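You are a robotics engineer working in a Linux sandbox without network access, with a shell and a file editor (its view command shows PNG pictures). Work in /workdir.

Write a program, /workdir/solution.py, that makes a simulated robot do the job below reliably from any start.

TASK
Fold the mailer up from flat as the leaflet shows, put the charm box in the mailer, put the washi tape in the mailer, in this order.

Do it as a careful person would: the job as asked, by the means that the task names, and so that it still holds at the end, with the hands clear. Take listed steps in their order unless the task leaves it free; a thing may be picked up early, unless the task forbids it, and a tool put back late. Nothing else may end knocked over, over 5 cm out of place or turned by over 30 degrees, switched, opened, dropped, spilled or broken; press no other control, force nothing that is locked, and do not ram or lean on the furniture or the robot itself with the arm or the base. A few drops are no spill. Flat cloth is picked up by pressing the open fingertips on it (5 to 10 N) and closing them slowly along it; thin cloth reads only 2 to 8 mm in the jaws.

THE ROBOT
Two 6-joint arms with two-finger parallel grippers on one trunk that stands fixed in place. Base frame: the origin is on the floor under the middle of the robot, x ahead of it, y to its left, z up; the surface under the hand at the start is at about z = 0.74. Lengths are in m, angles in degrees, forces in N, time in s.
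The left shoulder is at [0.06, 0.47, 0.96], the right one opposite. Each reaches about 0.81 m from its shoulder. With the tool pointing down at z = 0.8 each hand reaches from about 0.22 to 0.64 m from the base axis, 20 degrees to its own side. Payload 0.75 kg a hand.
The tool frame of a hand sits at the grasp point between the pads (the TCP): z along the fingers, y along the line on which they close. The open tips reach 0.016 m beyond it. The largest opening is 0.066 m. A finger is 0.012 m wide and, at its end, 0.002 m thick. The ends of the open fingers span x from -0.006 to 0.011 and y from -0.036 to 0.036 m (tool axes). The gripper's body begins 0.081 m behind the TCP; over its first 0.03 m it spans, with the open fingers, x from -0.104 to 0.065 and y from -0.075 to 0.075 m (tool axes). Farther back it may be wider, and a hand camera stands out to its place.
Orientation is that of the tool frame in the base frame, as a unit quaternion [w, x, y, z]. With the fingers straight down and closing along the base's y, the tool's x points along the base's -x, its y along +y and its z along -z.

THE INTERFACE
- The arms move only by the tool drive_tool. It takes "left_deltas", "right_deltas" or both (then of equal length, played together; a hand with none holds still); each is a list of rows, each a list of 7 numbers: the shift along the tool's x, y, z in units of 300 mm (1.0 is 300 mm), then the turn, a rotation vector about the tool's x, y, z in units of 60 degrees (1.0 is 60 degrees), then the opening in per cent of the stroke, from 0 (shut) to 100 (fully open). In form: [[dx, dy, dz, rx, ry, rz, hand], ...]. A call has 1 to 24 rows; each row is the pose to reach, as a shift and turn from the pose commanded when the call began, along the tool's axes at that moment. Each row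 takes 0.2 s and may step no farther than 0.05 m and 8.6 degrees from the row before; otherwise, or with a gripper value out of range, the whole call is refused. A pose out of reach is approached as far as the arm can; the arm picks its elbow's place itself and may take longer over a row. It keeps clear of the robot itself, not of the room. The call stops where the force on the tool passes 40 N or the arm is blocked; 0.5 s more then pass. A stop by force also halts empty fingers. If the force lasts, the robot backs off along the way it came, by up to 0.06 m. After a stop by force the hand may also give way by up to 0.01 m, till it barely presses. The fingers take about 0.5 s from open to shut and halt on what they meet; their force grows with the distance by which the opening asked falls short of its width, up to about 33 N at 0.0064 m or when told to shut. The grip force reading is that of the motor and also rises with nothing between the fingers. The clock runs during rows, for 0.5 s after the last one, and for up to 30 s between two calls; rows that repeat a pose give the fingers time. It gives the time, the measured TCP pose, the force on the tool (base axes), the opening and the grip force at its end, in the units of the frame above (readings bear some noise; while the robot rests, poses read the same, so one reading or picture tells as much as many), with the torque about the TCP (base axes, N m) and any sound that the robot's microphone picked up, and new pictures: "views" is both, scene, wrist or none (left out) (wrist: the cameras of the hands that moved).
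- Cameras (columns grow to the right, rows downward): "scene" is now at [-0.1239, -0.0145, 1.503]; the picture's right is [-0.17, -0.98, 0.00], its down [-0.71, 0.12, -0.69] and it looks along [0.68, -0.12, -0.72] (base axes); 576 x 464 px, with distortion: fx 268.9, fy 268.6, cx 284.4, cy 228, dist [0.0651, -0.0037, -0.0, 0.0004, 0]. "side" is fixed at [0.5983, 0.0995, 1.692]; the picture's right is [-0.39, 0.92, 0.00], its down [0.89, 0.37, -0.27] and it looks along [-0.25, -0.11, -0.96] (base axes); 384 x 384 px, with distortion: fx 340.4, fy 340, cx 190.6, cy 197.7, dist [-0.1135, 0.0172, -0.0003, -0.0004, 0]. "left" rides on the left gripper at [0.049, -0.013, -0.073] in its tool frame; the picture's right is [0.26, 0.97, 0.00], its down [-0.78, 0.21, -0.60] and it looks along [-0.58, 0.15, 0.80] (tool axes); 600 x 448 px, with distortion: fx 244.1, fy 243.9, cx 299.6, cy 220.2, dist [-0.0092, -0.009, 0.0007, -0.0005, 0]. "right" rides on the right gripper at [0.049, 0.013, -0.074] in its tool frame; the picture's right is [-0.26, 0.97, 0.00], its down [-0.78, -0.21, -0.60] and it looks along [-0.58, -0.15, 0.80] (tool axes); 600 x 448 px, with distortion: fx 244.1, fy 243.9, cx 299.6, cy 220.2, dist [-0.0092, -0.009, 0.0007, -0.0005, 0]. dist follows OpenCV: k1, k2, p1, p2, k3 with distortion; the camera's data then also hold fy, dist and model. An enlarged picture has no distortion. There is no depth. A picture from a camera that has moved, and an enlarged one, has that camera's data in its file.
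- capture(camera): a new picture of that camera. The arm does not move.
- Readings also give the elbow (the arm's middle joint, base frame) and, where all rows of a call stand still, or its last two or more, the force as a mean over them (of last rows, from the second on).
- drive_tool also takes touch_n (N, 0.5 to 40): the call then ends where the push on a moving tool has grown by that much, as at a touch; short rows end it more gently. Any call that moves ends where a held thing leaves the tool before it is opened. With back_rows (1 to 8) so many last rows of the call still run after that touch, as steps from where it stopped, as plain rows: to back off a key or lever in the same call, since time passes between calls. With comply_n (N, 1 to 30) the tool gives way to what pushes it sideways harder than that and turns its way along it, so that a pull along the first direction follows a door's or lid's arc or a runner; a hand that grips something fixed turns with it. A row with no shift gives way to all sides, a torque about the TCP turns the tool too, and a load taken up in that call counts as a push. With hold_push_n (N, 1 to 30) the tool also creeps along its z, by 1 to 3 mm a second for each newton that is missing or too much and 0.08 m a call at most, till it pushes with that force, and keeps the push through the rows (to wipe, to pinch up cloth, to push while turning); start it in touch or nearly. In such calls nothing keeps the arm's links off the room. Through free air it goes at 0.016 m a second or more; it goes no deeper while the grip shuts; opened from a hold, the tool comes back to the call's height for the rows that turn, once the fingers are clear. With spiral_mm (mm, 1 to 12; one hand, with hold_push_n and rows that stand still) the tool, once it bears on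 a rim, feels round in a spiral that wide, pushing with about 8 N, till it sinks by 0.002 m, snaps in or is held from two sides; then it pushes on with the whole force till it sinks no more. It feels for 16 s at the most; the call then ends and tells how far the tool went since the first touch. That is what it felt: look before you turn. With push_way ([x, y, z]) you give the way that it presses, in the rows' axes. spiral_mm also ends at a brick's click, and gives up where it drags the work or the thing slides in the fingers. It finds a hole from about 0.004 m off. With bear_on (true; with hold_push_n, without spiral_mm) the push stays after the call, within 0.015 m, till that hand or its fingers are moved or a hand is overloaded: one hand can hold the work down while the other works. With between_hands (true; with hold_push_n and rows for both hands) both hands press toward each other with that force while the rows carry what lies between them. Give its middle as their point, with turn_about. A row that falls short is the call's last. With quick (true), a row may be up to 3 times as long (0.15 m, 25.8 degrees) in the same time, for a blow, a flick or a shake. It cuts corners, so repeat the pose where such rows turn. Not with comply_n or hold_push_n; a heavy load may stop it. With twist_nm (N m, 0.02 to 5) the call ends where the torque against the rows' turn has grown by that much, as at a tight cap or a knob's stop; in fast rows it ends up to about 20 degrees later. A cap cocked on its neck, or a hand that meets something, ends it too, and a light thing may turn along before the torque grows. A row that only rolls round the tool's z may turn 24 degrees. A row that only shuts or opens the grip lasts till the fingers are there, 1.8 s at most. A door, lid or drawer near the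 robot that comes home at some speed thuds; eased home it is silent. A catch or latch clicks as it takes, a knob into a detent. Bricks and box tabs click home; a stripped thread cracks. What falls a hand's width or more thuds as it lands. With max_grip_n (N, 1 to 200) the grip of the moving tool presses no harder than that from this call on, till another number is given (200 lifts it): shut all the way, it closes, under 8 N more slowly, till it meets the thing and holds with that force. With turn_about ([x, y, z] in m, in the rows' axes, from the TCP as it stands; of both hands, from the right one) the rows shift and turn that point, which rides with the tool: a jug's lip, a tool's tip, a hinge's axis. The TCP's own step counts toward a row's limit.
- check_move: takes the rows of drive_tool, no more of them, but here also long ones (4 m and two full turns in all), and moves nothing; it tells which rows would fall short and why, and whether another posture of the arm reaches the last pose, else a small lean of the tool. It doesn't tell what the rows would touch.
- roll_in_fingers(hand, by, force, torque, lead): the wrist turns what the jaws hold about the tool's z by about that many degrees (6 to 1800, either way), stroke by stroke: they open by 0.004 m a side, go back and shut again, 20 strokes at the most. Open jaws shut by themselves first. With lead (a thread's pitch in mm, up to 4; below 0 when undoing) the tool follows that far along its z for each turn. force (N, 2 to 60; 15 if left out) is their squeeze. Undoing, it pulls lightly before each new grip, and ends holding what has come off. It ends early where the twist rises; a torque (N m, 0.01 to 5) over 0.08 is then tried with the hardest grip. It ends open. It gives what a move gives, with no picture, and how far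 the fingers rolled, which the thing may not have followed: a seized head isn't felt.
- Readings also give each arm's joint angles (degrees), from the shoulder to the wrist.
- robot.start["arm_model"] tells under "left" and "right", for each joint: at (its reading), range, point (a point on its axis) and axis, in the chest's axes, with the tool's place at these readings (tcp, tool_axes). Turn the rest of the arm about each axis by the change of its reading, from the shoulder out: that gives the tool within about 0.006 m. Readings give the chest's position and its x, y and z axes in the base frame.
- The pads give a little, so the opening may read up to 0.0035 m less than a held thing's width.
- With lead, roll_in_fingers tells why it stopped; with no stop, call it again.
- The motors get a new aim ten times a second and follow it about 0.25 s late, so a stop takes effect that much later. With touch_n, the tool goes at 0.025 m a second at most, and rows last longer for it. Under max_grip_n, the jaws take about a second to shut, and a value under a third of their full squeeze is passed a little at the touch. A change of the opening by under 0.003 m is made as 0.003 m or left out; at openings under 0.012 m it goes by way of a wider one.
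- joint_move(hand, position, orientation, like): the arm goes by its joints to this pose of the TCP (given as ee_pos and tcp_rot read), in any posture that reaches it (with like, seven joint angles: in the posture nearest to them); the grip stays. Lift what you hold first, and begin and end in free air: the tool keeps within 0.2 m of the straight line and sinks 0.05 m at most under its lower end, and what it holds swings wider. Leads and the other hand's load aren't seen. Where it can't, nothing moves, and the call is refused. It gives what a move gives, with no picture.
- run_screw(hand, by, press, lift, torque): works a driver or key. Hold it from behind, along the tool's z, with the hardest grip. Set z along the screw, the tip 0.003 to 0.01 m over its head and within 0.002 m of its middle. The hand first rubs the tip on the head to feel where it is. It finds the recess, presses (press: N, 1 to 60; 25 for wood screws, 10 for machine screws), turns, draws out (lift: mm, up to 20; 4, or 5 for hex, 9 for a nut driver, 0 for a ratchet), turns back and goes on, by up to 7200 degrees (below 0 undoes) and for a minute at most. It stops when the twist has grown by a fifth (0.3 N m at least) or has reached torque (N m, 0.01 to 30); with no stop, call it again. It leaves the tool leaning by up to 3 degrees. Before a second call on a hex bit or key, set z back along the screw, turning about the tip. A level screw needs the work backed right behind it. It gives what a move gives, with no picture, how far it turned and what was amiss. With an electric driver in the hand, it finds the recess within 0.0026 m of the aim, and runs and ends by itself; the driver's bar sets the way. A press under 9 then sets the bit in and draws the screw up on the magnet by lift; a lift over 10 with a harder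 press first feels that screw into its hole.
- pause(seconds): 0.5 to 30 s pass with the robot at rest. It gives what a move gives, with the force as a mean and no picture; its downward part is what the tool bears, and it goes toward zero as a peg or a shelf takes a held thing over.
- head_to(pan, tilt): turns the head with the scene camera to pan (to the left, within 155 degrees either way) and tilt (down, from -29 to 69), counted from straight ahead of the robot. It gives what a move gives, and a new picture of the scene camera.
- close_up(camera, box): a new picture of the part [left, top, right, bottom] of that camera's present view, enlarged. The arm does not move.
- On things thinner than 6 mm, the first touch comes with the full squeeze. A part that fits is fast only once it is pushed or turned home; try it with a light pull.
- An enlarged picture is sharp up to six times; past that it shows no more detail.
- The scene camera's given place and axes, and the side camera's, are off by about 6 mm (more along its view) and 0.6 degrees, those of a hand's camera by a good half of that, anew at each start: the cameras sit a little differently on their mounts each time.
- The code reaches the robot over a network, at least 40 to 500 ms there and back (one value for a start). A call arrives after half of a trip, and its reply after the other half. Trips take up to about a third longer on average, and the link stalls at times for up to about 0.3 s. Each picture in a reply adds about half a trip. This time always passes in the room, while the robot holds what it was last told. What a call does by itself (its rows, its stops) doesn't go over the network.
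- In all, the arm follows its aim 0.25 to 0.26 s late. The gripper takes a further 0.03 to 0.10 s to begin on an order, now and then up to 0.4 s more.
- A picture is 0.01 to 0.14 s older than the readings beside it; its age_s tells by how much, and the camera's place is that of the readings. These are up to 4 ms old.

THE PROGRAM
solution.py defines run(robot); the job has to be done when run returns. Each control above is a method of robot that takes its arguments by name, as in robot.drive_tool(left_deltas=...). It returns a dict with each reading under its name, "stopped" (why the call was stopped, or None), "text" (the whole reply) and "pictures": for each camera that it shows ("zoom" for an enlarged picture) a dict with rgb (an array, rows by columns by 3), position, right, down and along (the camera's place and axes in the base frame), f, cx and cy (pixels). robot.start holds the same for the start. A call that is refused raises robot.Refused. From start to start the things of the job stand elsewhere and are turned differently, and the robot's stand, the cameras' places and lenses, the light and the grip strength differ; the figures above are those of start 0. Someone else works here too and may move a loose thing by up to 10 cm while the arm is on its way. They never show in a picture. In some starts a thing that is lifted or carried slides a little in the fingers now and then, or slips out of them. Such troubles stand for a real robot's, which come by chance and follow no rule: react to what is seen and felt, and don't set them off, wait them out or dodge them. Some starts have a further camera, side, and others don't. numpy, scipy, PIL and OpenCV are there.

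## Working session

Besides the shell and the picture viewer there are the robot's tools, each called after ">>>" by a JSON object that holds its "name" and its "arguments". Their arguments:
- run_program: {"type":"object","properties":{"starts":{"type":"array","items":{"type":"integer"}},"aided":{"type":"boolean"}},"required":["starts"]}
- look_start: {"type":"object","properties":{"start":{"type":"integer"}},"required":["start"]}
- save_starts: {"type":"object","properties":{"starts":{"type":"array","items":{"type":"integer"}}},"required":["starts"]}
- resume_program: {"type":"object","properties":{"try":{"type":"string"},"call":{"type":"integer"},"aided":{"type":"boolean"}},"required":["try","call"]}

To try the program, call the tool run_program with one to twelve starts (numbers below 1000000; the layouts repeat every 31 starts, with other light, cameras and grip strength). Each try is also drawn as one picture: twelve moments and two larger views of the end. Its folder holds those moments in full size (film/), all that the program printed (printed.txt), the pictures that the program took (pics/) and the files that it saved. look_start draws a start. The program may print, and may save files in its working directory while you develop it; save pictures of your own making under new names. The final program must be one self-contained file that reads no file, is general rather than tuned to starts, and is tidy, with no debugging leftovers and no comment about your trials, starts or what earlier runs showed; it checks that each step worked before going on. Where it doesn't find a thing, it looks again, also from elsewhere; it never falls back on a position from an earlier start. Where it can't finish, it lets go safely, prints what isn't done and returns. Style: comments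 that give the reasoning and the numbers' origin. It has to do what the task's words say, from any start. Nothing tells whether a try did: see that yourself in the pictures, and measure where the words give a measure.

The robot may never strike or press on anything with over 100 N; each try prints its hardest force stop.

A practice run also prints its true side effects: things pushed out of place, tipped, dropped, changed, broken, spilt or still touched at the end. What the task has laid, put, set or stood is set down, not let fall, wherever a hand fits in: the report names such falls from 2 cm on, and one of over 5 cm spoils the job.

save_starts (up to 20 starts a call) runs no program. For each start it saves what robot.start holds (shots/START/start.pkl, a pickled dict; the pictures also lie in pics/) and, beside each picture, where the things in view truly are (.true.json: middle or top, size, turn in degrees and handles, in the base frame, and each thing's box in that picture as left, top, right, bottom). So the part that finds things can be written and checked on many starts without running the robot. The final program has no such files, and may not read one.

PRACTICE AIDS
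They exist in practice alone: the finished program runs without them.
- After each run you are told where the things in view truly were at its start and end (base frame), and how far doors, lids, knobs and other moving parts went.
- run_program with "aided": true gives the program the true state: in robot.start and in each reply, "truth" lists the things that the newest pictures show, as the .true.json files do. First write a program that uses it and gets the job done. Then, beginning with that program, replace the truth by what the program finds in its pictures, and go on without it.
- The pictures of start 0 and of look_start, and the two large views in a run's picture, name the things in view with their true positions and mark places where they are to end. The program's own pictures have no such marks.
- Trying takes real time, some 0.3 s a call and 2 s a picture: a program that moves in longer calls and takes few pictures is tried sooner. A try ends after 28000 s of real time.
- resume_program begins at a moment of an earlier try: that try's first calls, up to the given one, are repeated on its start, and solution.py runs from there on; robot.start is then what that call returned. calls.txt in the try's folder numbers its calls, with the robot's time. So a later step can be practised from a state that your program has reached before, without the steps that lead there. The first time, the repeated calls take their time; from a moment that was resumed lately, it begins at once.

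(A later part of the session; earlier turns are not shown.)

```bash
cd /workdir/src; cat c_model.py; cat e_eyes.py
```

```text
# ---------------------------------------------------------------- the mailer, folded in part

# The creases, with the range (degrees, up and inwards) in which each is looked for. A side
# wall's "curl" is the sum of its two upper creases: 180 when it is rolled over the ears.
CREASES = {**{("wall", side): (0, 130) for side in (BACK, FRONT)},
           **{("ear", side, end): (-90, 150) for side in (BACK, FRONT) for end in (LEFT, RIGHT)},
           **{("side", end): (0, 100) for end in (LEFT, RIGHT)},
           **{("curl", end): (0, 185) for end in (LEFT, RIGHT)}}


def slab(outline, creased):
    """A panel: its lower and upper face, and which edges are cut rather than creased."""
    faces = np.array([[(x, y, z) for x, y in outline] for z in (0, CARD)])
    return faces, [i for i in range(len(outline)) if i not in creased]


def strip(x0, y0, x1, y1, creased):
    return slab([(-x0, y0), (x0, y0), (x1, y1), (-x1, y1)], creased)


# The panels of the back wall and the left end; the others are their mirror images.
FLOOR_PANEL = strip(WALL_CREASE, -SIDE_CREASE, WALL_CREASE, SIDE_CREASE, (0, 1, 2, 3))
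WALL_PANEL = slab([(WALL_CREASE, -EAR_CREASE), (WALL_CREASE, EAR_CREASE), (0.129, EAR_CREASE), (0.129, -EAR_CREASE)],
                  (0, 1, 3))
EAR_PANEL = slab([(0.0694, EAR_CREASE), (0.127, EAR_CREASE), *QUARTER[3:7]], (0,))
OUTER_PANEL = strip(0.068, SIDE_CREASE, 0.068, SIDE_CREASE + OUTER, (0, 2))
RIM_PANEL = strip(0.064, SIDE_CREASE + OUTER, 0.064, SIDE_CREASE + OUTER + RIM, (0, 2))
INNER_PANEL = strip(0.064, SIDE_CREASE + OUTER + RIM, 0.061, SIDE_CREASE + OUTER + RIM + INNER, (0,))


def about_wall_crease(points, angle):
    """Points that ride on the back wall, when that is folded up by this angle."""
    pivot = np.array([WALL_CREASE, 0, CARD / 2])
    return (np.asarray(points) - pivot) @ turn(angle * DEG * Y) + pivot


def about_cross_crease(points, y, angle):
    """Points beyond a crease across the left end, when that is folded up by this angle."""
    pivot = np.array([0, y, CARD / 2])
    return (np.asarray(points) - pivot) @ turn(-angle * DEG * X) + pivot


def on_ear(points, wall, ear):
    return about_wall_crease(about_cross_crease(points, EAR_CREASE, ear), wall)


def on_side_wall(points, *angles):
    """Points of the outer panel, the rim or the inner panel, by the number of angles given."""
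    for y, angle in reversed(list(zip(np.cumsum([SIDE_CREASE, OUTER, RIM]), angles))):
        points = about_cross_crease(points, y, angle)
    return points


@dataclass
class Mailer:
    place: Place
    folds: dict         # the angle of each crease
    radius = 0.14

    def panels(self):
        """Faces and cut edges of all panels, in the mailer's frame."""
        result = [FLOOR_PANEL]
        for side in (BACK, FRONT):
            wall = self.folds["wall", side]
            result.append((about_wall_crease(WALL_PANEL[0], wall) * [side, 1, 1], WALL_PANEL[1]))
            for end in (LEFT, RIGHT):
                result.append((on_ear(EAR_PANEL[0], wall, self.folds["ear", side, end]) * [side, end, 1], EAR_PANEL[1]))
        for end in (LEFT, RIGHT):
            angles = [self.folds["side", end]] + [self.folds["curl", end] / 2] * 2
            for n, (faces, cuts) in enumerate((OUTER_PANEL, RIM_PANEL, INNER_PANEL), 1):
                result.append((on_side_wall(faces, *angles[:n]) * [1, end, 1], cuts))
        return result

    def changed(self, name, by):
        """A copy with one coordinate of the place, or one crease, changed by that much."""
        if name in self.folds:
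            return self.folded({name: float(np.clip(self.folds[name] + by, *CREASES[name]))})
        return Mailer(self.place.changed(name, by), self.folds)

    def folded(self, folds):
        return Mailer(self.place, {**self.folds, **folds})


def drawn(panels, place, view):
    """Which pixels show teal faces. The cameras look down, so high panels are drawn last."""
    mask = np.zeros(view.size[::-1], np.uint8)
    axes, eye = place.axes, place.from_base(view.origin)
    for faces, cuts in sorted(panels, key=lambda panel: panel[0][..., 2].max()):
        pixels = fine_pixels(view.project(faces @ axes.T + [place.x, place.y, TABLE]))
        for i in cuts:
            j = (i + 1) % faces.shape[1]
            cv2.fillConvexPoly(mask, pixels[[0, 0, 1, 1], [i, j, j, i]], 0, shift=4)
        upper_is_seen = (eye - faces[0, 0]) @ (faces[1, 0] - faces[0, 0]) > 0
        cv2.fillConvexPoly(mask, pixels[int(upper_is_seen)], 1, shift=4)
    return mask


def climb(score, model, creases=(), sizes=(8, 3, 1)):
    """Change place and creases, in steps of so many mm, for as long as the score grows."""
    best = score(model)
    for size in sizes:
        steps = {"x": 0.001 * size, "y": 0.001 * size, "yaw": 0.001 * size / model.radius / DEG,
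                 **dict.fromkeys(creases, 2 * size)}
        better = True
        while better:
            better = False
            for name, step in steps.items():
                for trial in (model.changed(name, step), model.changed(name, -step)):
                    value = score(trial)
                    if value > best:
                        model, best, better = trial, value, True
                        break
    return model


def variants(mailer, crease):
    """The mailer with that crease at any angle, and the panels beyond it as they are or in a usual state."""
    name, which, *_ = crease
    beyond = {"wall": [{("ear", which, end): angle for end in (LEFT, RIGHT)} for angle in (-25, 0, 90)],
              "side": [{("curl", which): angle} for angle in (10, 90, 180)]}.get(name, [])
    return [mailer] + [mailer.folded({crease: angle, **rest})
                       for angle in np.arange(*CREASES[crease], 6.0) for rest in [{}] + beyond]


def fit_mailer(views, guesses, creases=None):
    """The mailer that covers the most teal and the least table, and the share that stays wrong.

    Each guess has its place fitted. Where creases are given, they are tried through their whole
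    range, and the others near their guess.
    """
    evidence = [(np.clip((view.teal - 0.08) / 0.15, -1, 1) * ~view.robot_mask()).astype(np.float32) for view in views]

    def cover(mailer):
        panels = mailer.panels()
        return sum(seen.ravel() @ drawn(panels, mailer.place, view).ravel() for view, seen in zip(views, evidence))

    def refined(guess):
        def score(mailer):      # a crease that the pictures tell little about stays as it was guessed
            return cover(mailer) - 2 * sum(abs(mailer.folds[crease] - guess.folds[crease]) for crease in CREASES)

        mailer = climb(cover, guess, sizes=(24, 8, 3, 1))
        if creases is None:
            return mailer
        for free, sizes in ((creases, (3, 1)), (CREASES, (1, 0.4))):
            for crease in creases:
                mailer = max(variants(mailer, crease), key=score)
            mailer = climb(score, mailer, free, sizes)
        return mailer

    mailer = max(map(refined, guesses), key=cover)
    mask, seen = drawn(mailer.panels(), mailer.place, views[0]) > 0, evidence[0]
    _, patches = cv2.connectedComponents((seen > 0).astype(np.uint8))
    card = np.isin(patches, patches[mask & (seen > 0)])
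    wrong = without_slivers((card & ~mask) | (mask & (seen < 0)), 4)
    return mailer, wrong.sum() / max((card & mask).sum(), 1)


# ---------------------------------------------------------------- looking

BASE = Place()
HANDS_UP = ((0.4, 0.25), (0.35, 0.45), (0.3, 0.2))     # x and outward y; each hides other parts of the table
# Postures for the calibration pictures, spread like those of the folds: the fingertips' x and
# outward y from the blank's middle, their height, and the hand's turn. Inner and outer ones
# alternate, so that with the right hand one step ahead the two stay apart.
SURVEY = [(-0.05, 0.21, 0.16, jaws_along, 25, 0), (-0.06, 0.12, 0.10, jaws_along, 10, 10),
          (-0.07, 0.21, 0.10, jaws_along, 40, 5), (-0.02, 0.10, 0.09, jaws_along, 35, 5),
          (-0.07, 0.22, 0.09, jaws_along, 5, 0), (0.03, 0.14, 0.10, jaws_along, 45, -10),
          (0.04, 0.21, 0.09, jaws_across, 0, 10), (0.06, 0.13, 0.10, jaws_across, 25, -12),
          (0.00, 0.20, 0.18, jaws_across, 5, 0), (0.00, 0.10, 0.09, jaws_across, 15, 0),
          (-0.06, 0.20, 0.10, jaws_across, 25, 8), (-0.04, 0.13, 0.12, jaws_across, 10, -10)]


class Eyes:
    """Takes the pictures, and keeps what they last showed of the mailer."""

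    def __init__(self, rig):
        self.rig = rig
        self.scene_error = np.zeros(6)
        self.mailer = None
        # The head stays like this from here on, so that one correction serves all its pictures.
        self.scene = View(rig.note(rig.robot.head_to(pan=0, tilt=55))["pictures"]["scene"], self.scene_error)

    def zoom(self, middle, half_x, half_y):
        """An enlarged scene picture of the table round that place."""
        corners = self.scene.project([(middle.x + x, middle.y + y, TABLE)
                                      for x in (-half_x, half_x) for y in (-half_y, half_y)])
        low, high = np.clip([corners.min(0), corners.max(0)], 0, self.scene.size - 1).astype(int)
        reply = self.rig.note(self.rig.robot.close_up(camera="scene", box=np.r_[low, high].tolist()))
        return View(reply["pictures"]["zoom"], self.scene_error)

    def from_hands(self, place, paths):
        """Move the hands and take their cameras' pictures there."""
        pictures = self.rig.move(place, paths, step=0.04, wait=1, views="wrist")["pictures"]
        return [View(pictures[arm.name], arm.mount, arm) for arm in map(self.rig.arms.get, paths)]

    def raise_hands(self, x=0.4, y=0.25):
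        """Both hands so high that the scene camera sees the table under them."""
        self.rig.move(BASE, {hand: [Aim((x, y * hand, 0.27), jaws_along(hand, 10), STROKE, swing=True)]
                             for hand in (LEFT, RIGHT)}, step=0.04)

    def overview(self):
        return self.zoom(Place(0.45, 0), 0.3, 0.5)

    def see_blank(self):
        """A scene picture of the flat blank, and its place."""
        for x, y in HANDS_UP:
            self.raise_hands(x, y)
            place = teal_patch(self.overview())
            view = place and self.zoom(place, 0.24, 0.3)
            place = view and find_blank(view)
            if place:
                return view, place
        raise GiveUp("no flat mailer is to be seen")

    def calibrate(self):
        """Correct arms and cameras by pictures of the blank, which must lie still meanwhile."""
        for _ in range(3):
            view, place = self.see_blank()
            middle = Place(np.clip(place.x, 0.42, 0.46), np.clip(place.y, -0.04, 0.04))
            pairs = []
            for i in range(len(SURVEY)):
                paths = {}
                for hand in (LEFT, RIGHT):
                    x, y, z, jaws, lean, pitch = SURVEY[(i + (hand == RIGHT)) % len(SURVEY)]
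                    paths[hand] = [Aim((x, y * hand, z), jaws(hand, lean, pitch), STROKE, swing=True)]
                pairs.append(self.from_hands(middle, paths))
            error, place, shares = calibrate(list(zip(*pairs)), view, place)
            if np.percentile(shares, 10) > 0.7:
                self.scene_error = error
                self.scene.locate(error)
                self.mailer = Mailer(place, dict.fromkeys(CREASES, 0.0))
                for arm in self.rig.arms.values():
                    arm.q = arm.q + arm.offset
                return
            for arm in self.rig.arms.values():
                arm.offset, arm.mount = np.zeros(6), np.zeros(6)
        raise GiveUp("the pictures of the flat mailer do not agree")

    def look(self, outcomes=()):
        """Fit the mailer anew. Each outcome gives angles that the creases worked on may now have.

        From the head a lying and a standing long wall look much alike, so the hands look
        along the mailer from both ends as well.
        """
        creases = [crease for crease in CREASES if crease[0] == "wall" or any(crease in each for each in outcomes)]
        guesses = [self.mailer] + [self.mailer.folded(outcome) for outcome in outcomes]
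        for attempt in range(4):
            place = self.mailer.place
            station = Place(np.clip(place.x, 0.36, 0.52), np.clip(place.y, -0.1, 0.1), np.clip(place.yaw, -15, 15))
            views = self.from_hands(station, {
                hand: [Aim((0, 0.2 * hand, 0.14 + 0.02 * attempt), jaws_across(hand, 20, 10), STROKE, swing=True)]
                for hand in (LEFT, RIGHT)})
            self.mailer, wrong = fit_mailer([self.zoom(place, 0.17, 0.27)] + views, guesses, creases)
            if wrong < 0.02 and self.mailer.place.distance(place) < 0.06:
                return
            guesses = [Mailer(self.mailer.place, guess.folds) for guess in guesses] + [self.mailer]
            if wrong >= 0.02:
                creases = list(CREASES)
        if wrong > 0.1:
            raise GiveUp("the mailer's shape cannot be made out")

    def glance(self):
        """The mailer in a new scene picture, its folds taken as they were."""
        return fit_mailer([self.zoom(self.mailer.place, 0.17, 0.27)], [self.mailer])[0]

    def confirm(self, tolerance=0.006):
        """A last glance before a hand comes down on the mailer, as someone may have moved it."""
        if self.glance().place.distance(self.mailer.place) > tolerance:
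            raise Moved("the mailer has been moved")

    def locate(self):
        """Follow the finished mailer to wherever it is now."""
        for _ in range(4):
            last, self.mailer = self.mailer, self.glance()
            if self.mailer.place.distance(last.place) < 0.02:
                break
        return self.mailer

    def search(self):
        """Pictures of the table from ever more places. Only a hand can see behind the mailer's walls."""
        for x, y in HANDS_UP:
            self.raise_hands(x, y)
            yield self.overview()
            for middle in (0.35, -0.35, 0):
                yield self.zoom(Place(0.45, middle), 0.3, 0.3)
        place = self.mailer.place
        for hand in (LEFT, RIGHT):
            # The hand's camera looks forwards, so the hand stays on the near side of what it is to see.
            for x, y in ((place.x - 0.04, place.y * hand), (0.3, 0.3), (0.42, 0.3), (0.42, 0.48), (0.5, 0.1)):
                yield from self.from_hands(BASE, {hand: [
                    Aim((x, y * hand, 0.18), jaws_along(hand, 15, -10), STROKE, swing=True)]})
            self.raise_hands()

    def find(self, kind):
        for view in self.search():
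            thing = find_thing(view, kind)
            if thing and not view.arm:
                thing = find_thing(self.zoom(thing.place, 0.15, 0.2), kind, thing.place)
            if thing:
                if view.arm:
                    self.raise_hands()
                return thing
        raise GiveUp(f"the {kind.name} is not to be seen")
```

```bash
cd /workdir/src; cat z_dev.py truth.py; for f in exp.sh steps.sh sel.sh ll.sh raw.py pics.py x_roll.py; do echo "--- $f"; cat $f; done; ./steps.sh 058_start5
```

```text
# ================================================================ development only
import pickle, base64, time, traceback
RESUME = None
STOP_AFTER = None
_run = run
_log = open('log.txt', 'w')
def say(*a):
    print(*a, file=_log, flush=True)
def mm(v): return '(' + ' '.join(f'{1000 * x:.0f}' for x in v) + ')'
def pstr(p): return f'({1000 * p.x:.1f} {1000 * p.y:.1f} {p.yaw:.1f})'
class Tap:
    def __init__(s, robot):
        s.r = robot; s.start = robot.start; s.Refused = robot.Refused; s.n = 0; s.truth = robot.start.get('truth'); s.job = None
        s.t = 0; s.calls = []
    def __getattr__(s, name):
        def f(**k):
            s.n += 1
            try: r = getattr(s.r, name)(**k)
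            except s.Refused as e:
                say(f'  #{s.n} {name} REFUSED {e}'); raise
            s.truth = r.get('truth', s.truth); s.t = r.get('t', s.t)
            if s.job and name == 'drive_tool': r = dict(r); r['aimq'] = {h: (a.q.copy(), a.offset.copy()) for h, a in s.job.rig.arms.items()}
            s.calls.append((s.n, name, k, {a: b for a, b in r.items() if a not in ('pictures', 'text')}))
            if name == 'drive_tool' and s.job:
                line = f'  #{s.n} t={s.t:.0f} {len(k.get("left_deltas") or k.get("right_deltas"))}r'
                place = s.job.eyes.mailer.place if s.job.eyes.mailer else BASE
                for arm in s.job.rig.arms.values():
                    if arm.name + '_deltas' in k:
                        arm.read(r); tcp, tool = arm.forward(arm.q)
                        err = (arm.fingertip() - (tcp + TIP * tool[:, 2])) @ place.axes
                        line += f' {arm.name[0].upper()}{mm(place.from_base(arm.fingertip()))} e{mm(err)} g{1000 * arm.opening:.1f}/{arm.grip_force:.1f} F{length(r[arm.name + "_force"]):.0f}'
                if s.truth and s.job.eyes.mailer:
                    try:
                        tp = true_place(s.truth); line += ' ' + re.sub(' +', ' ', fstr(true_folds(s.truth))) + ' rim ' + '/'.join(f"{t['now']:.0f}" for t in sorted(s.truth, key=lambda t: -t.get('centre', [0, 0])[1]) if t['name'].endswith('top')) + f' @{1000 * tp.x:.0f},{1000 * tp.y:.0f},{tp.yaw:.0f}'
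                    except Exception: pass
                odd = [l for l in r['text'].split('\n') if not re.match(r'(t:|left|right|chest|head pan|truth|stops so far|stopped in)', l)]
                say(line, (r['stopped'] or '')[:75], *odd)
            return r
        return f
def picture_of(view): return view.meta
_view_init = View.__init__
def _init(self, picture, error, arm=None):
    _view_init(self, picture, error, arm)
    self.meta = dict(n=TAP.n, hand=arm and arm.hand, reading=arm and arm.reading, offset=arm and arm.offset.copy(), error=np.array(error))
View.__init__ = _init
def plain(m): return (astuple(m.place), dict(m.folds))
def state(job):
    return dict(n=TAP.n, arms={h: {k: getattr(a, k) for k in ('offset', 'mount', 'q', 'lag', 'push', 'command', 'gap', 'asked_gap')} for h, a in job.rig.arms.items()},
                scene_error=job.eyes.scene_error, mailer=plain(job.eyes.mailer), stations={k: astuple(p) for k, p in job.stations.items()},
                attempts=dict(job.attempts), clicks=dict(job.folder.clicks))
STATES, FITS = {}, []
_fit = fit_mailer
def fit_mailer(views, guesses, creases=None):
    t0 = time.process_time(); m, wrong = _fit(views, guesses, creases)
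    FITS.append(dict(views=[v.meta for v in views], guesses=[plain(g) for g in guesses], creases=creases and list(creases), result=plain(m), wrong=wrong, truth=TAP.truth))
    line = f' {"LOOK" if len(views) > 1 else "conf"} #{TAP.n} {pstr(m.place)} wrong {wrong:.3f} cpu {time.process_time() - t0:.1f}'
    try:
        p = true_place(TAP.truth); line += f' err({1000 * (m.place.x - p.x):.1f} {1000 * (m.place.y - p.y):.1f} {m.place.yaw - p.yaw:.1f})'
        if len(views) > 1: line += f'\n     est  {fstr(m.folds)}\n     true {fstr(true_folds(TAP.truth))}'
    except Exception:
        if len(views) > 1: line += f'\n     est  {fstr(m.folds)}'
    say(line); return m, wrong
_find = find_thing
def find_thing(view, kind, near=None):
    th = _find(view, kind, near); line = f' find #{TAP.n} {kind.name} ' + (f'{pstr(th.place)} edge={th.on_edge}' if th else 'None')
    FITS.append(dict(views=[view.meta], kind=kind.name, near=near and astuple(near), truth=TAP.truth))
    for t in TAP.truth or []:
        if t['name'] == kind.name: line += f' true {mm(t["centre"])} yaw {t["yaw"]} tilt {t["tilt"]}'
    say(line); return th
_cal = calibrate
def calibrate(*a):
    e, p, sh = _cal(*a); line = f' CAL {pstr(p)} shares min {min(sh):.2f} p10 {np.percentile(sh, 10):.2f}'
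    if TAP.truth: line += ' true ' + pstr(true_place(TAP.truth))
    say(line); return e, p, sh
class Enough(Exception): pass
def traced(cls, name):
    f = getattr(cls, name)
    def g(self, *a, **k):
        if TAP.job.eyes.mailer: STATES[TAP.n] = state(TAP.job)
        say(f'{name} {[x for x in a if isinstance(x, (int, Place, Kind, Thing))]} after #{TAP.n} t={TAP.t}')
        if STOP_AFTER and STOP_AFTER(name, a): raise Enough
        try: return f(self, *a, **k)
        except Exception as e:
            say(f' !! {name}: {type(e).__name__} {e}'); raise
    g.__name__ = name; setattr(cls, name, g)
for _n in ('drag', 'lift_ear', 'crank_wall', 'flatten_ear', 'fold_wall', 'tuck_ear', 'lift_side_wall', 'roll_side_wall', 'lock_side_wall'): traced(Folder, _n)
traced(Carrier, 'carry'); traced(Job, 'withdraw'); traced(Job, 'make_room'); traced(Job, 'pack')
_job_init = Job.__init__
def _jinit(self, robot):
    _job_init(self, robot); TAP.job = self
    if RESUME:
        S = pickle.loads(base64.b64decode(RESUME)); TAP.n += S['n']
        for h, d in S['arms'].items(): self.rig.arms[h].__dict__.update(d)
        self.eyes.scene_error = S['scene_error']; self.eyes.scene.locate(S['scene_error'])
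        self.eyes.mailer = Mailer(Place(*S['mailer'][0]), S['mailer'][1]); self.stations = {k: Place(*p) for k, p in S['stations'].items()}
        self.attempts.update({k: min(v, 1) - 1 if k[0] != 'fold_wall' else v for k, v in S['attempts'].items()}); self.folder.clicks.update(S['clicks'])
        self.eyes.calibrate = lambda: None
        self.choose_stations = lambda: None
Job.__init__ = _jinit
def run(robot):
    global TAP
    TAP = Tap(robot)
    try: experiment(Job(TAP)) if 'experiment' in globals() else _run(TAP)
    except Enough: pass
    except Exception:
        say(traceback.format_exc()); print(traceback.format_exc()[-600:])
    finally:
        say(f'END #{TAP.n} t={TAP.t}')
        pickle.dump(dict(states=STATES, fits=FITS, calls=TAP.calls), open('dev.pkl', 'wb'))
def true_frame(truth):
    T={t['name']:t for t in truth}; A=[];B=[]
    for n,t in T.items():
        if 'pivot' in t and n.endswith(('outer wall','k wall','t wall')):
            A.append(complex(.0665*(('back' in n)-('front' in n)),.1083*(('left' in n)-('right' in n)))); B.append(complex(*t['pivot'][:2]))
    A.append(0);B.append(complex(*T['mailer']['centre'][:2]))
    A,B=np.array(A),np.array(B); w=np.sum((B-B.mean())*np.conj(A-A.mean())); w/=max(abs(w),1e-9); c=B.mean()-w*A.mean()
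    return c,np.degrees(np.angle(w))
def true_place(truth):
    c,a=true_frame(truth); return Place(c.real,c.imag,(a+90)%180-90)
def true_folds(truth):
    k=1 if abs(true_frame(truth)[1])<90 else -1; N={t['name'][7:]:t['now'] for t in truth if 'now' in t}; F={}; nan=float('nan')
    for s,sn in ((k,'back'),(-k,'front')):
        F['wall',s]=N.get(sn+' wall',nan)
        for e,en in ((k,'left'),(-k,'right')):
            F['ear',s,e]=N.get(f'{en} {sn} ear',nan); F['side',e]=N.get(en+' outer wall',nan); F['curl',e]=N.get(en+' wall top',nan)+N.get(en+' inner wall',nan)
    return F
def fstr(F): return ' '.join(('|' if i in(2,6) else '')+f'{F[c]:4.0f}' for i,c in enumerate(CREASES))
--- exp.sh
#!/bin/bash
# usage: exp.sh RUN CALL < experiment code
EXTRA="$(cat)" /workdir/src/dev.sh $1 $2
--- steps.sh
#!/bin/bash
# one line per step: the step and the true state after it
for d in /workdir/runs/$1*; do echo == $d; awk '/^[a-z]/{if(l)print l; l=$0; sub(/ after/,"",l); sub(/ t=.*/,"",l); gsub(/Place\([^)]*\)|Thing\(.*/,"",l)} /^ !!/{l=l" !!"substr($0,4,70)} /^     true/{t=$0; gsub(/ +/," ",t); l=l" ->"substr(t,6)} /click/{l=l" CLICK"} /thud/{l=l" THUD"} END{print l}' $d/log.txt; done
--- sel.sh
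#!/bin/bash
# usage: sel.sh RUN FROM TO
awk -v a=$2 -v b=$3 '/^  #/{n=substr($1,2)+0} {if(n>=a&&n<=b)print}' /workdir/runs/$1*/log.txt | sed 's/ *stops so far.*N//; s/(the readings are.*//' | cut -c1-${4:-200}
--- ll.sh
#!/bin/bash
cut -c1-${1:-220} $(ls -d /workdir/runs/* | tail -1)/log.txt
--- raw.py
# usage: raw.py RUN a b
exec(open('/workdir/src/off.py').read())
R=Run(sys.argv[1])
for n,name,k,r in R.calls:
    if int(sys.argv[2])<=n<=int(sys.argv[3]) and name=='drive_tool':
        print(n,*[f"{h[0]} F{r[h+'_force']} T{r[h+'_torque']} q{np.round(np.delete(r[h+'_joint angles'],2)).astype(int).tolist()}" for h in('left','right') if h+'_deltas' in k])
--- pics.py
# usage: pics.py cols scale RUN:n,n ...
exec(open('/workdir/src/off.py').read())
fs=[]
for a in sys.argv[3:]:
    r,ns=a.split(':'); fs+=Run(r).files(*map(int,ns.split(',')))
os.system(f'rm -f /tmp/m.png; python3 /workdir/dev/mont.py /tmp/m.png {sys.argv[1]} {sys.argv[2]} '+' '.join(fs))
--- x_roll.py
def tools(job,end):
    self=job.folder; self.hand=end
    def on(outer, curl, along, lean, gap, push=0.0):
        normal = polar(outer + curl - 90)
        y, z = side_wall_point(outer, curl, along) + CARD / 2 * normal
        return Aim((0, end * y, z), jaws_along(end, lean), gap, -end, (0, -end * push * normal[0], -push * normal[1]))
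    def under(y): return Aim((0, end * y, 0.012), jaws_along(end, 35))
    def astride(gap, z=0.017, press=0, lean=0, y=0.104): return Aim((0, end * y, z), jaws_along(end, lean), gap, push=(0,0,-press), squeeze=gap<0.011)
    return self,on,under,astride
== /workdir/runs/058_start5
make_room [] #23
carry [ -> 0 0 | 0 0 0 0 | 0 0 0 0
drag [, 0] #44 -> nan 0 | 0 0 0 0 | -0 -0 0 1
drag [, 1] #53 -> nan 0 | 0 0 0 0 | -0 0 0 1
lift_ear [1, 0] #62 -> nan 0 | 18 0 0 0 | 0 0 0 1
crank_wall [1, 0] #71 -> 24 nan | 23 0 0 0 | -0 0 0 1
flatten_ear [1, 0] #81 -> 22 nan | 12 0 0 0 | 0 0 0 0
fold_wall [1, 0] #88 -> 87 nan | -34 -34 0 1 | 0 0 1 0
make_room [] #97 -> 87 nan | -34 -34 0 1 | 0 0 1 0
drag [, 0] #105 -> 86 nan | -34 -34 0 1 | 0 -0 1 1
lift_ear [-1, 0] #114 -> 86 nan | -34 -34 19 1 | -0 0 1 1
crank_wall [-1, 0] #123 -> 86 nan | -34 -34 23 1 | 0 0 1 0
flatten_ear [-1, 0] #133 -> 86 nan | -34 -34 9 1 | 0 0 1 0
fold_wall [-1, 0] #140 -> nan 89 | -34 -34 -38 -38 | 0 0 1 0
make_room [] #149 -> nan 89 | -34 -34 -38 -38 | 0 0 1 0
tuck_ear [1, 1, 0] #157 -> nan 89 | 92 -34 -38 -38 | 0 0 1 0
tuck_ear [-1, 1, 0] #168 -> nan 87 | 92 -34 93 -38 | 0 0 1 0
tuck_ear [1, -1, 0] #179 -> nan 87 | 92 92 93 -38 | 0 0 1 0
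tuck_ear [-1, -1, 0] #190 -> nan 87 | 92 92 93 92 | 0 0 1 0
lift_side_wall [1, 0] #201 -> nan 87 | 92 92 93 92 | 16 0 15 0
roll_side_wall [1, 0] #212 -> nan 87 | 90 92 90 92 | 90 0 179 0
lock_side_wall [1, 0] #227 CLICK -> nan 88 | 90 92 90 92 | 90 0 179 0
lift_side_wall [-1, 0] #238 -> nan 88 | 90 92 90 92 | 90 16 179 12
roll_side_wall [-1, 0] #248 !! roll_side_wall: Blocked stopped in row 13 (right hand): the force on 
withdraw [] #253 -> 88 88 | 90 92 90 92 | 90 49 179 38
make_room [] #257 -> nan 88 | 90 92 90 92 | 90 49 179 38
roll_side_wall [-1, 1] #265 -> 88 88 | 90 89 90 89 | 90 50 179 90
roll_side_wall [-1, 2] #280 -> 91 91 | 90 87 90 87 | 90 21 179 75
roll_side_wall [-1, 3] #295 -> nan 91 | 90 85 90 85 | 90 19 179 70
roll_side_wall [-1, 4] #310 -> nan 91 | 90 85 90 85 | 90 19 179 72
roll_side_wall [-1, 5] #325 -> nan 90 | 90 87 90 86 | 90 21 179 71
roll_side_wall [-1, 6] #340 -> nan 91 | 90 86 90 86 | 90 20 179 72
withdraw [] #355
```

```bash
cd /workdir/src; ./sel.sh 058_start5 212 296 230 | grep -v '^ conf\|^ find\|^     est'
```

```text
  #213 t=534 17r L(1 252 111) e(1 0 1) g0.0/23.6 F6 R(0 -46 110) e(0 -1 0) g0.0/22.9 F8  84 87 | 92 92 93 92 | 16 0 15 0 rim 14/0 @460,8,-7 
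  #215 t=538 11r L(1 253 12) e(1 1 -0) g0.0/23.4 F5 R(-1 -44 3) e(-1 1 -0) g0.0/23.6 F19  84 87 | 92 92 93 92 | 16 0 15 0 rim 14/0 @460,8,-7 
  #216 t=541 14r L(2 94 104) e(2 2 1) g0.0/23.8 F7  84 87 | 92 92 93 92 | 86 0 30 0 rim 24/0 @460,8,-7 
  #217 t=545 14r L(3 93 21) e(3 -0 5) g29.5/1.5 F9  86 87 | 90 92 92 92 | 90 0 155 0 rim 99/0 @460,8,-7 
  #218 t=547 6r L(3 103 23) e(3 -2 9) g8.3/23.5 F4  86 87 | 90 92 90 92 | 90 0 180 0 rim 70/0 @461,7,-7 
  #219 t=549 5r L(3 103 23) e(3 -2 9) g8.3/23.1 F10  86 87 | 90 92 90 92 | 90 0 180 0 rim 70/0 @460,7,-7 
  #220 t=550 4r L(3 103 23) e(3 -2 9) g8.3/23.5 F16  86 87 | 90 92 90 92 | 90 0 180 0 rim 70/0 @460,7,-7 
  #221 t=552 4r L(3 103 23) e(3 -2 9) g8.3/23.7 F21  86 87 | 90 92 90 92 | 90 0 180 0 rim 71/0 @460,7,-7 
  #222 t=554 4r L(3 103 23) e(3 -2 9) g8.3/23.3 F25  86 87 | 90 92 90 92 | 90 0 180 0 rim 72/0 @460,7,-7 
  #223 t=556 7r L(3 103 22) e(3 -2 8) g8.3/23.5 F4  86 87 | 90 92 90 92 | 90 0 180 0 rim 73/0 @460,7,-7 
  #224 t=559 9r L(-1 107 119) e(-1 2 -1) g65.9/0.1 F3  86 87 | 90 92 90 92 | 90 0 179 0 rim 74/0 @460,7,-7 
  #225 t=562 8r R(0 -44 121) e(0 1 1) g0.0/22.9 F3  86 87 | 90 92 90 92 | 90 0 179 0 rim 74/0 @460,6,-7 
  #226 t=566 19r L(-0 197 140) e(-0 -3 0) g65.9/0.0 F8 R(-0 -199 139) e(-0 1 -1) g65.9/0.1 F6  nan 87 | 90 92 90 92 | 90 0 179 0 rim 74/0 @460,6,-7 
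 LOOK #227 (460.8 0.8 -7.6) wrong 0.000 cpu 4.8 err(1.1 -5.6 -0.4)
     true  nan   87 |  90   92   90   92 |  90    0  179    0
lock_side_wall [1, 0] after #227 t=566.4
  #228 t=576 18r L(0 105 111) e(0 -0 1) g50.0/0.1 F10 R(1 -47 108) e(1 -2 -2) g0.0/25.9 F8  86 87 | 90 92 90 92 | 90 0 179 0 rim 74/0 @460,6,-7 
  #230 t=580 11r L(-0 106 14) e(-0 1 -0) g50.0/0.1 F2 R(-1 -45 3) e(-1 -0 -0) g0.0/25.8 F19  86 87 | 90 92 90 92 | 90 0 179 0 rim 74/0 @460,6,-7 
  #231 t=583 8r L(-1 105 13) e(-1 -0 -1) g8.3/33.2 F4  86 87 | 90 92 90 92 | 90 0 180 0 rim 76/0 @460,6,-7 
  #232 t=584 5r L(-1 105 13) e(-1 -0 -1) g8.6/14.4 F16  86 87 | 90 92 90 92 | 90 0 180 0 rim 77/0 @460,6,-7 
  #233 t=586 4r L(-1 105 13) e(-1 -0 -1) g8.6/14.6 F20  87 87 | 90 92 90 92 | 90 0 180 0 rim 80/0 @460,6,-7  heard: click, click
  #234 t=588 4r L(-1 105 13) e(-1 -0 -1) g8.6/14.4 F5  87 88 | 90 92 90 92 | 90 0 180 0 rim 80/0 @460,6,-7 
  #235 t=590 9r L(-1 105 120) e(-1 -0 0) g65.5/0.0 F3  88 88 | 90 92 90 92 | 90 0 179 0 rim 80/0 @460,6,-7 
  #236 t=593 8r R(-0 -45 119) e(-0 0 -1) g0.0/26.2 F3  88 88 | 90 92 90 92 | 90 0 179 0 rim 80/0 @459,6,-7 
  #237 t=597 18r L(-0 200 138) e(-0 0 -2) g65.5/0.1 F7 R(1 -199 142) e(1 1 2) g65.9/0.0 F5  nan 88 | 90 92 90 92 | 90 0 179 0 rim 80/0 @459,6,-7 
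 LOOK #238 (461.8 0.8 -8.2) wrong 0.000 cpu 3.7 err(2.6 -4.9 -1.1)
     true  nan   88 |  90   92   90   92 |  90    0  179    0
lift_side_wall [-1, 0] after #238 t=597.4
  #239 t=606 17r L(-0 45 111) e(-0 0 1) g0.0/25.7 F10 R(-1 -220 113) e(-1 -0 -1) g56.9/0.1 F5  88 88 | 90 92 90 92 | 90 0 179 0 rim 80/0 @459,6,-7 
  #241 t=610 11r L(-2 45 3) e(-2 0 -0) g0.0/26.2 F20 R(-1 -219 4) e(-1 0 -1) g56.9/0.1 F5  88 88 | 90 92 90 92 | 90 0 179 0 rim 80/0 @459,6,-7 
  #242 t=612 5r L(-1 45 3) e(-1 0 -0) g0.0/25.6 F20 R(0 -212 4) e(0 -1 -0) g55.8/2.8 F14  88 88 | 90 92 90 92 | 90 0 179 0 rim 80/0 @459,6,-7 
  #243 t=613 1r L(-1 45 3) e(-1 0 -0) g0.0/25.7 F21 R(0 -212 4) e(0 -0 -0) g56.5/5.2 F16  88 88 | 90 92 90 92 | 90 0 179 0 rim 80/0 @459,6,-7 
  #244 t=618 24r L(-1 46 3) e(-1 1 -0) g0.0/25.5 F19 R(-0 -137 107) e(-0 5 4) g55.1/0.7 F8  88 88 | 90 92 90 92 | 90 42 179 42 rim 80/30 @460,6,-7 
  #245 t=621 7r L(-1 45 3) e(-1 0 0) g0.0/26.4 F21 R(2 -224 125) e(2 -3 1) g55.1/0.0 F5  88 88 | 90 92 90 92 | 90 16 179 12 rim 80/11 @460,6,-7 
  #246 t=623 8r L(-1 44 118) e(-1 -1 -2) g0.0/25.4 F3  88 88 | 90 92 90 92 | 90 16 179 12 rim 80/11 @459,6,-7 
  #247 t=628 18r L(0 200 141) e(0 0 1) g65.9/0.0 F7 R(-0 -200 140) e(-0 -0 0) g64.1/0.0 F6  nan 88 | 90 92 90 92 | 90 16 179 12 rim 80/11 @459,6,-7 
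 LOOK #248 (461.8 2.4 -7.6) wrong 0.000 cpu 2.6 err(2.5 -3.9 -1.0)
     true  nan   88 |  90   92   90   92 |  90   16  179   12
roll_side_wall [-1, 0] after #248 t=627.5
  #249 t=635 17r L(-1 46 110) e(-1 1 0) g0.0/23.9 F9 R(-3 -253 107) e(-3 -1 -3) g0.0/25.3 F1  88 88 | 90 92 90 92 | 90 16 179 12 rim 80/11 @459,6,-7 
  #251 t=638 11r L(-1 46 3) e(-1 1 0) g0.0/23.2 F20 R(1 -252 11) e(1 -0 -1) g0.0/25.6 F4  88 88 | 90 92 90 92 | 90 16 179 12 rim 80/11 @459,6,-7 
  #252 t=642 14r R(2 -94 103) e(2 -1 0) g0.0/25.8 F7  88 88 | 90 92 90 92 | 90 90 179 26 rim 80/20 @459,6,-7 
  #253 t=645 14r R(8 -82 68) e(8 12 53) g47.2/0.4 F5  88 88 | 90 106 90 106 | 90 91 179 82 rim 80/72 @463,10,-5 stopped in row 13 (right hand): the force on the tool passed its limit at 4
 !! roll_side_wall: Blocked stopped in row 13 (right hand): the force on the tool passed its limit at 40 N 
withdraw [] after #253 t=645.3
  #254 t=648 7r R(7 -91 126) e(0 -2 -4) g59.4/0.2 F2  88 88 | 90 92 90 92 | 90 63 179 41 rim 80/39 @463,11,-6 
  #255 t=650 10r L(-3 59 128) e(-1 1 -2) g0.0/23.0 F4  88 88 | 90 92 90 92 | 90 62 179 41 rim 80/39 @463,13,-5 
  #256 t=655 18r L(-1 197 137) e(-1 -3 -3) g65.9/0.0 F7 R(-2 -198 140) e(-2 2 0) g65.2/0.1 F7  88 88 | 90 92 90 92 | 90 49 179 38 rim 80/37 @463,14,-5 
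 LOOK #257 (465.8 11.4 -6.4) wrong 0.004 cpu 6.6 err(2.8 -2.2 -1.0)
     true   88   88 |  90   92   90   92 |  90   49  179   38
make_room [] after #257 t=654.9
  #258 t=667 17r L(-92 232 272) e(0 2 2) g65.9/0.0 F2 R(-36 -268 271) e(-0 -1 1) g65.2/0.1 F2  nan 88 | 90 92 90 92 | 90 49 179 38 rim 80/37 @463,14,-5 
  #261 t=669 1r L(-92 231 273) e(0 1 3) g65.9/0.1 F1 R(-36 -268 272) e(0 -1 2) g65.2/0.1 F3  nan 88 | 90 92 90 92 | 90 49 179 38 rim 80/37 @463,14,-5 
  #264 t=674 18r L(-1 198 135) e(-1 -2 -5) g65.9/0.0 F2 R(0 -201 136) e(0 -1 -4) g65.2/0.1 F3  nan 88 | 90 92 90 92 | 90 49 179 38 rim 80/37 @463,14,-5 
 LOOK #265 (465.4 11.4 -6.2) wrong 0.003 cpu 1.0 err(2.3 -2.3 -0.9)
     true  nan   88 |  90   92   90   92 |  90   49  179   38
roll_side_wall [-1, 1] after #265 t=674.2
  #266 t=680 17r L(1 46 110) e(1 1 -0) g0.0/22.4 F9 R(-3 -251 108) e(-3 1 -2) g0.0/26.1 F2  88 88 | 90 92 90 92 | 90 49 179 38 rim 80/37 @463,14,-5 
  #268 t=684 11r L(-2 45 3) e(-2 0 0) g0.0/22.3 F24 R(2 -252 12) e(2 0 0) g0.0/25.8 F5  88 88 | 90 92 90 92 | 90 49 179 38 rim 80/37 @463,14,-5 
  #269 t=687 14r R(1 -93 104) e(1 -1 1) g0.0/25.8 F8  88 88 | 90 92 90 92 | 90 82 179 46 rim 80/43 @463,14,-5 
  #270 t=691 14r R(1 -74 37) e(1 20 22) g30.2/0.2 F12  88 88 | 90 90 90 90 | 90 90 179 154 rim 80/100 @463,14,-5 
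  #271 t=693 6r R(-3 -89 27) e(-3 16 13) g0.0/22.8 F17  88 88 | 90 90 90 90 | 90 89 179 156 rim 80/98 @462,12,-6 
  #272 t=694 5r R(-3 -89 27) e(-3 16 13) g0.0/22.5 F15  88 88 | 90 90 90 90 | 90 89 179 156 rim 80/98 @462,12,-6 
  #273 t=696 4r R(-3 -89 27) e(-3 16 13) g0.0/22.7 F18  88 88 | 90 90 90 90 | 90 89 179 156 rim 80/99 @462,11,-6 
  #274 t=698 4r R(-3 -89 26) e(-3 16 12) g0.0/22.8 F25  88 88 | 90 90 90 90 | 90 89 179 156 rim 80/99 @462,11,-6 
  #275 t=699 4r R(-4 -88 24) e(-4 17 10) g0.0/22.2 F27  88 88 | 90 90 90 90 | 90 89 179 156 rim 80/99 @462,11,-6 
  #276 t=702 7r R(-6 -90 25) e(-6 15 11) g0.0/22.3 F9  88 88 | 90 90 90 90 | 90 89 179 156 rim 80/98 @461,10,-6 
  #277 t=710 9r R(3 -107 122) e(3 -2 2) g65.5/0.0 F3  88 88 | 90 89 90 89 | 90 51 179 90 rim 80/58 @451,-7,-7 
  #278 t=712 8r L(-3 42 120) e(-3 -3 -0) g0.0/22.8 F4  88 88 | 90 89 90 89 | 90 50 179 90 rim 80/58 @451,-3,-7 
  #279 t=717 18r L(-0 201 139) e(-0 1 -1) g65.9/0.0 F7 R(-1 -197 140) e(-1 3 -0) g65.5/0.0 F7  88 88 | 90 89 90 89 | 90 50 179 90 rim 80/58 @451,-3,-7 
 LOOK #280 (454.0 -5.6 -7.9) wrong 0.002 cpu 4.9 err(2.8 -2.4 -0.8)
     true   88   88 |  90   89   90   89 |  90   50  179   90
roll_side_wall [-1, 2] after #280 t=716.8
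  #281 t=727 17r L(-1 47 111) e(-1 2 1) g0.0/25.4 F8 R(-2 -250 111) e(-2 2 1) g0.0/26.2 F6  88 88 | 90 89 90 89 | 90 50 179 90 rim 80/58 @451,-3,-7 
  #283 t=730 11r L(-0 44 3) e(-0 -1 0) g0.0/25.3 F23 R(2 -253 10) e(2 -1 -2) g0.0/26.0 F4  88 88 | 90 89 90 89 | 90 50 179 90 rim 80/58 @451,-3,-7 
  #284 t=734 14r R(0 -92 102) e(0 0 -1) g0.0/25.8 F7  88 88 | 90 89 90 89 | 90 50 179 90 rim 80/58 @451,-3,-7 
  #285 t=737 14r R(1 -95 16) e(1 -2 1) g32.0/0.1 F9  88 88 | 90 92 90 92 | 90 21 179 89 rim 80/57 @451,-3,-7 
  #286 t=739 6r R(2 -103 18) e(2 2 4) g1.8/33.1 F9  87 87 | 90 95 90 95 | 90 21 179 89 rim 80/57 @451,-3,-7 
  #287 t=741 5r R(2 -105 18) e(2 0 4) g2.2/14.8 F11  87 87 | 90 93 90 93 | 90 21 179 89 rim 80/57 @451,-3,-7 
  #288 t=743 4r R(2 -111 13) e(2 -6 -1) g2.5/12.8 F9  91 91 | 90 88 90 88 | 90 21 179 89 rim 80/57 @451,-3,-7 
  #289 t=744 4r R(2 -112 12) e(2 -7 -2) g2.5/12.2 F16  91 91 | 90 87 90 87 | 90 21 179 89 rim 80/57 @451,-3,-7 
  #290 t=746 4r R(2 -112 11) e(2 -7 -3) g2.9/12.5 F19  91 91 | 90 86 90 86 | 90 21 179 89 rim 80/57 @451,-3,-7 
  #291 t=748 7r R(2 -112 11) e(2 -7 -3) g2.5/12.4 F5  91 91 | 90 87 90 87 | 90 21 179 89 rim 80/57 @451,-3,-7 
  #292 t=751 9r R(6 -109 119) e(6 -4 -1) g65.9/0.0 F3  91 91 | 90 87 90 87 | 90 21 179 75 rim 80/48 @451,-3,-7 
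  #293 t=753 8r L(0 44 118) e(0 -1 -2) g0.0/25.2 F3  91 91 | 90 87 90 87 | 90 21 179 75 rim 80/48 @450,-2,-7 
  #294 t=758 18r L(0 200 139) e(0 -0 -1) g65.9/0.0 F7 R(-2 -198 141) e(-2 2 1) g65.9/0.1 F6  91 91 | 90 87 90 87 | 90 21 179 75 rim 80/48 @450,-2,-7 
 LOOK #295 (452.0 -10.0 -7.7) wrong 0.008 cpu 4.9 err(1.8 -7.6 -0.5)
     true   91   91 |  90   87   90   87 |  90   21  179   75
roll_side_wall [-1, 3] after #295 t=757.7
  #296 t=768 17r L(0 46 112) e(0 1 2) g0.0/23.3 F9 R(-2 -252 108) e(-2 0 -2) g0.0/25.6 F3  91 91 | 90 87 90 87 | 90 21 179 75 rim 80/48 @450,-2,-7 
```

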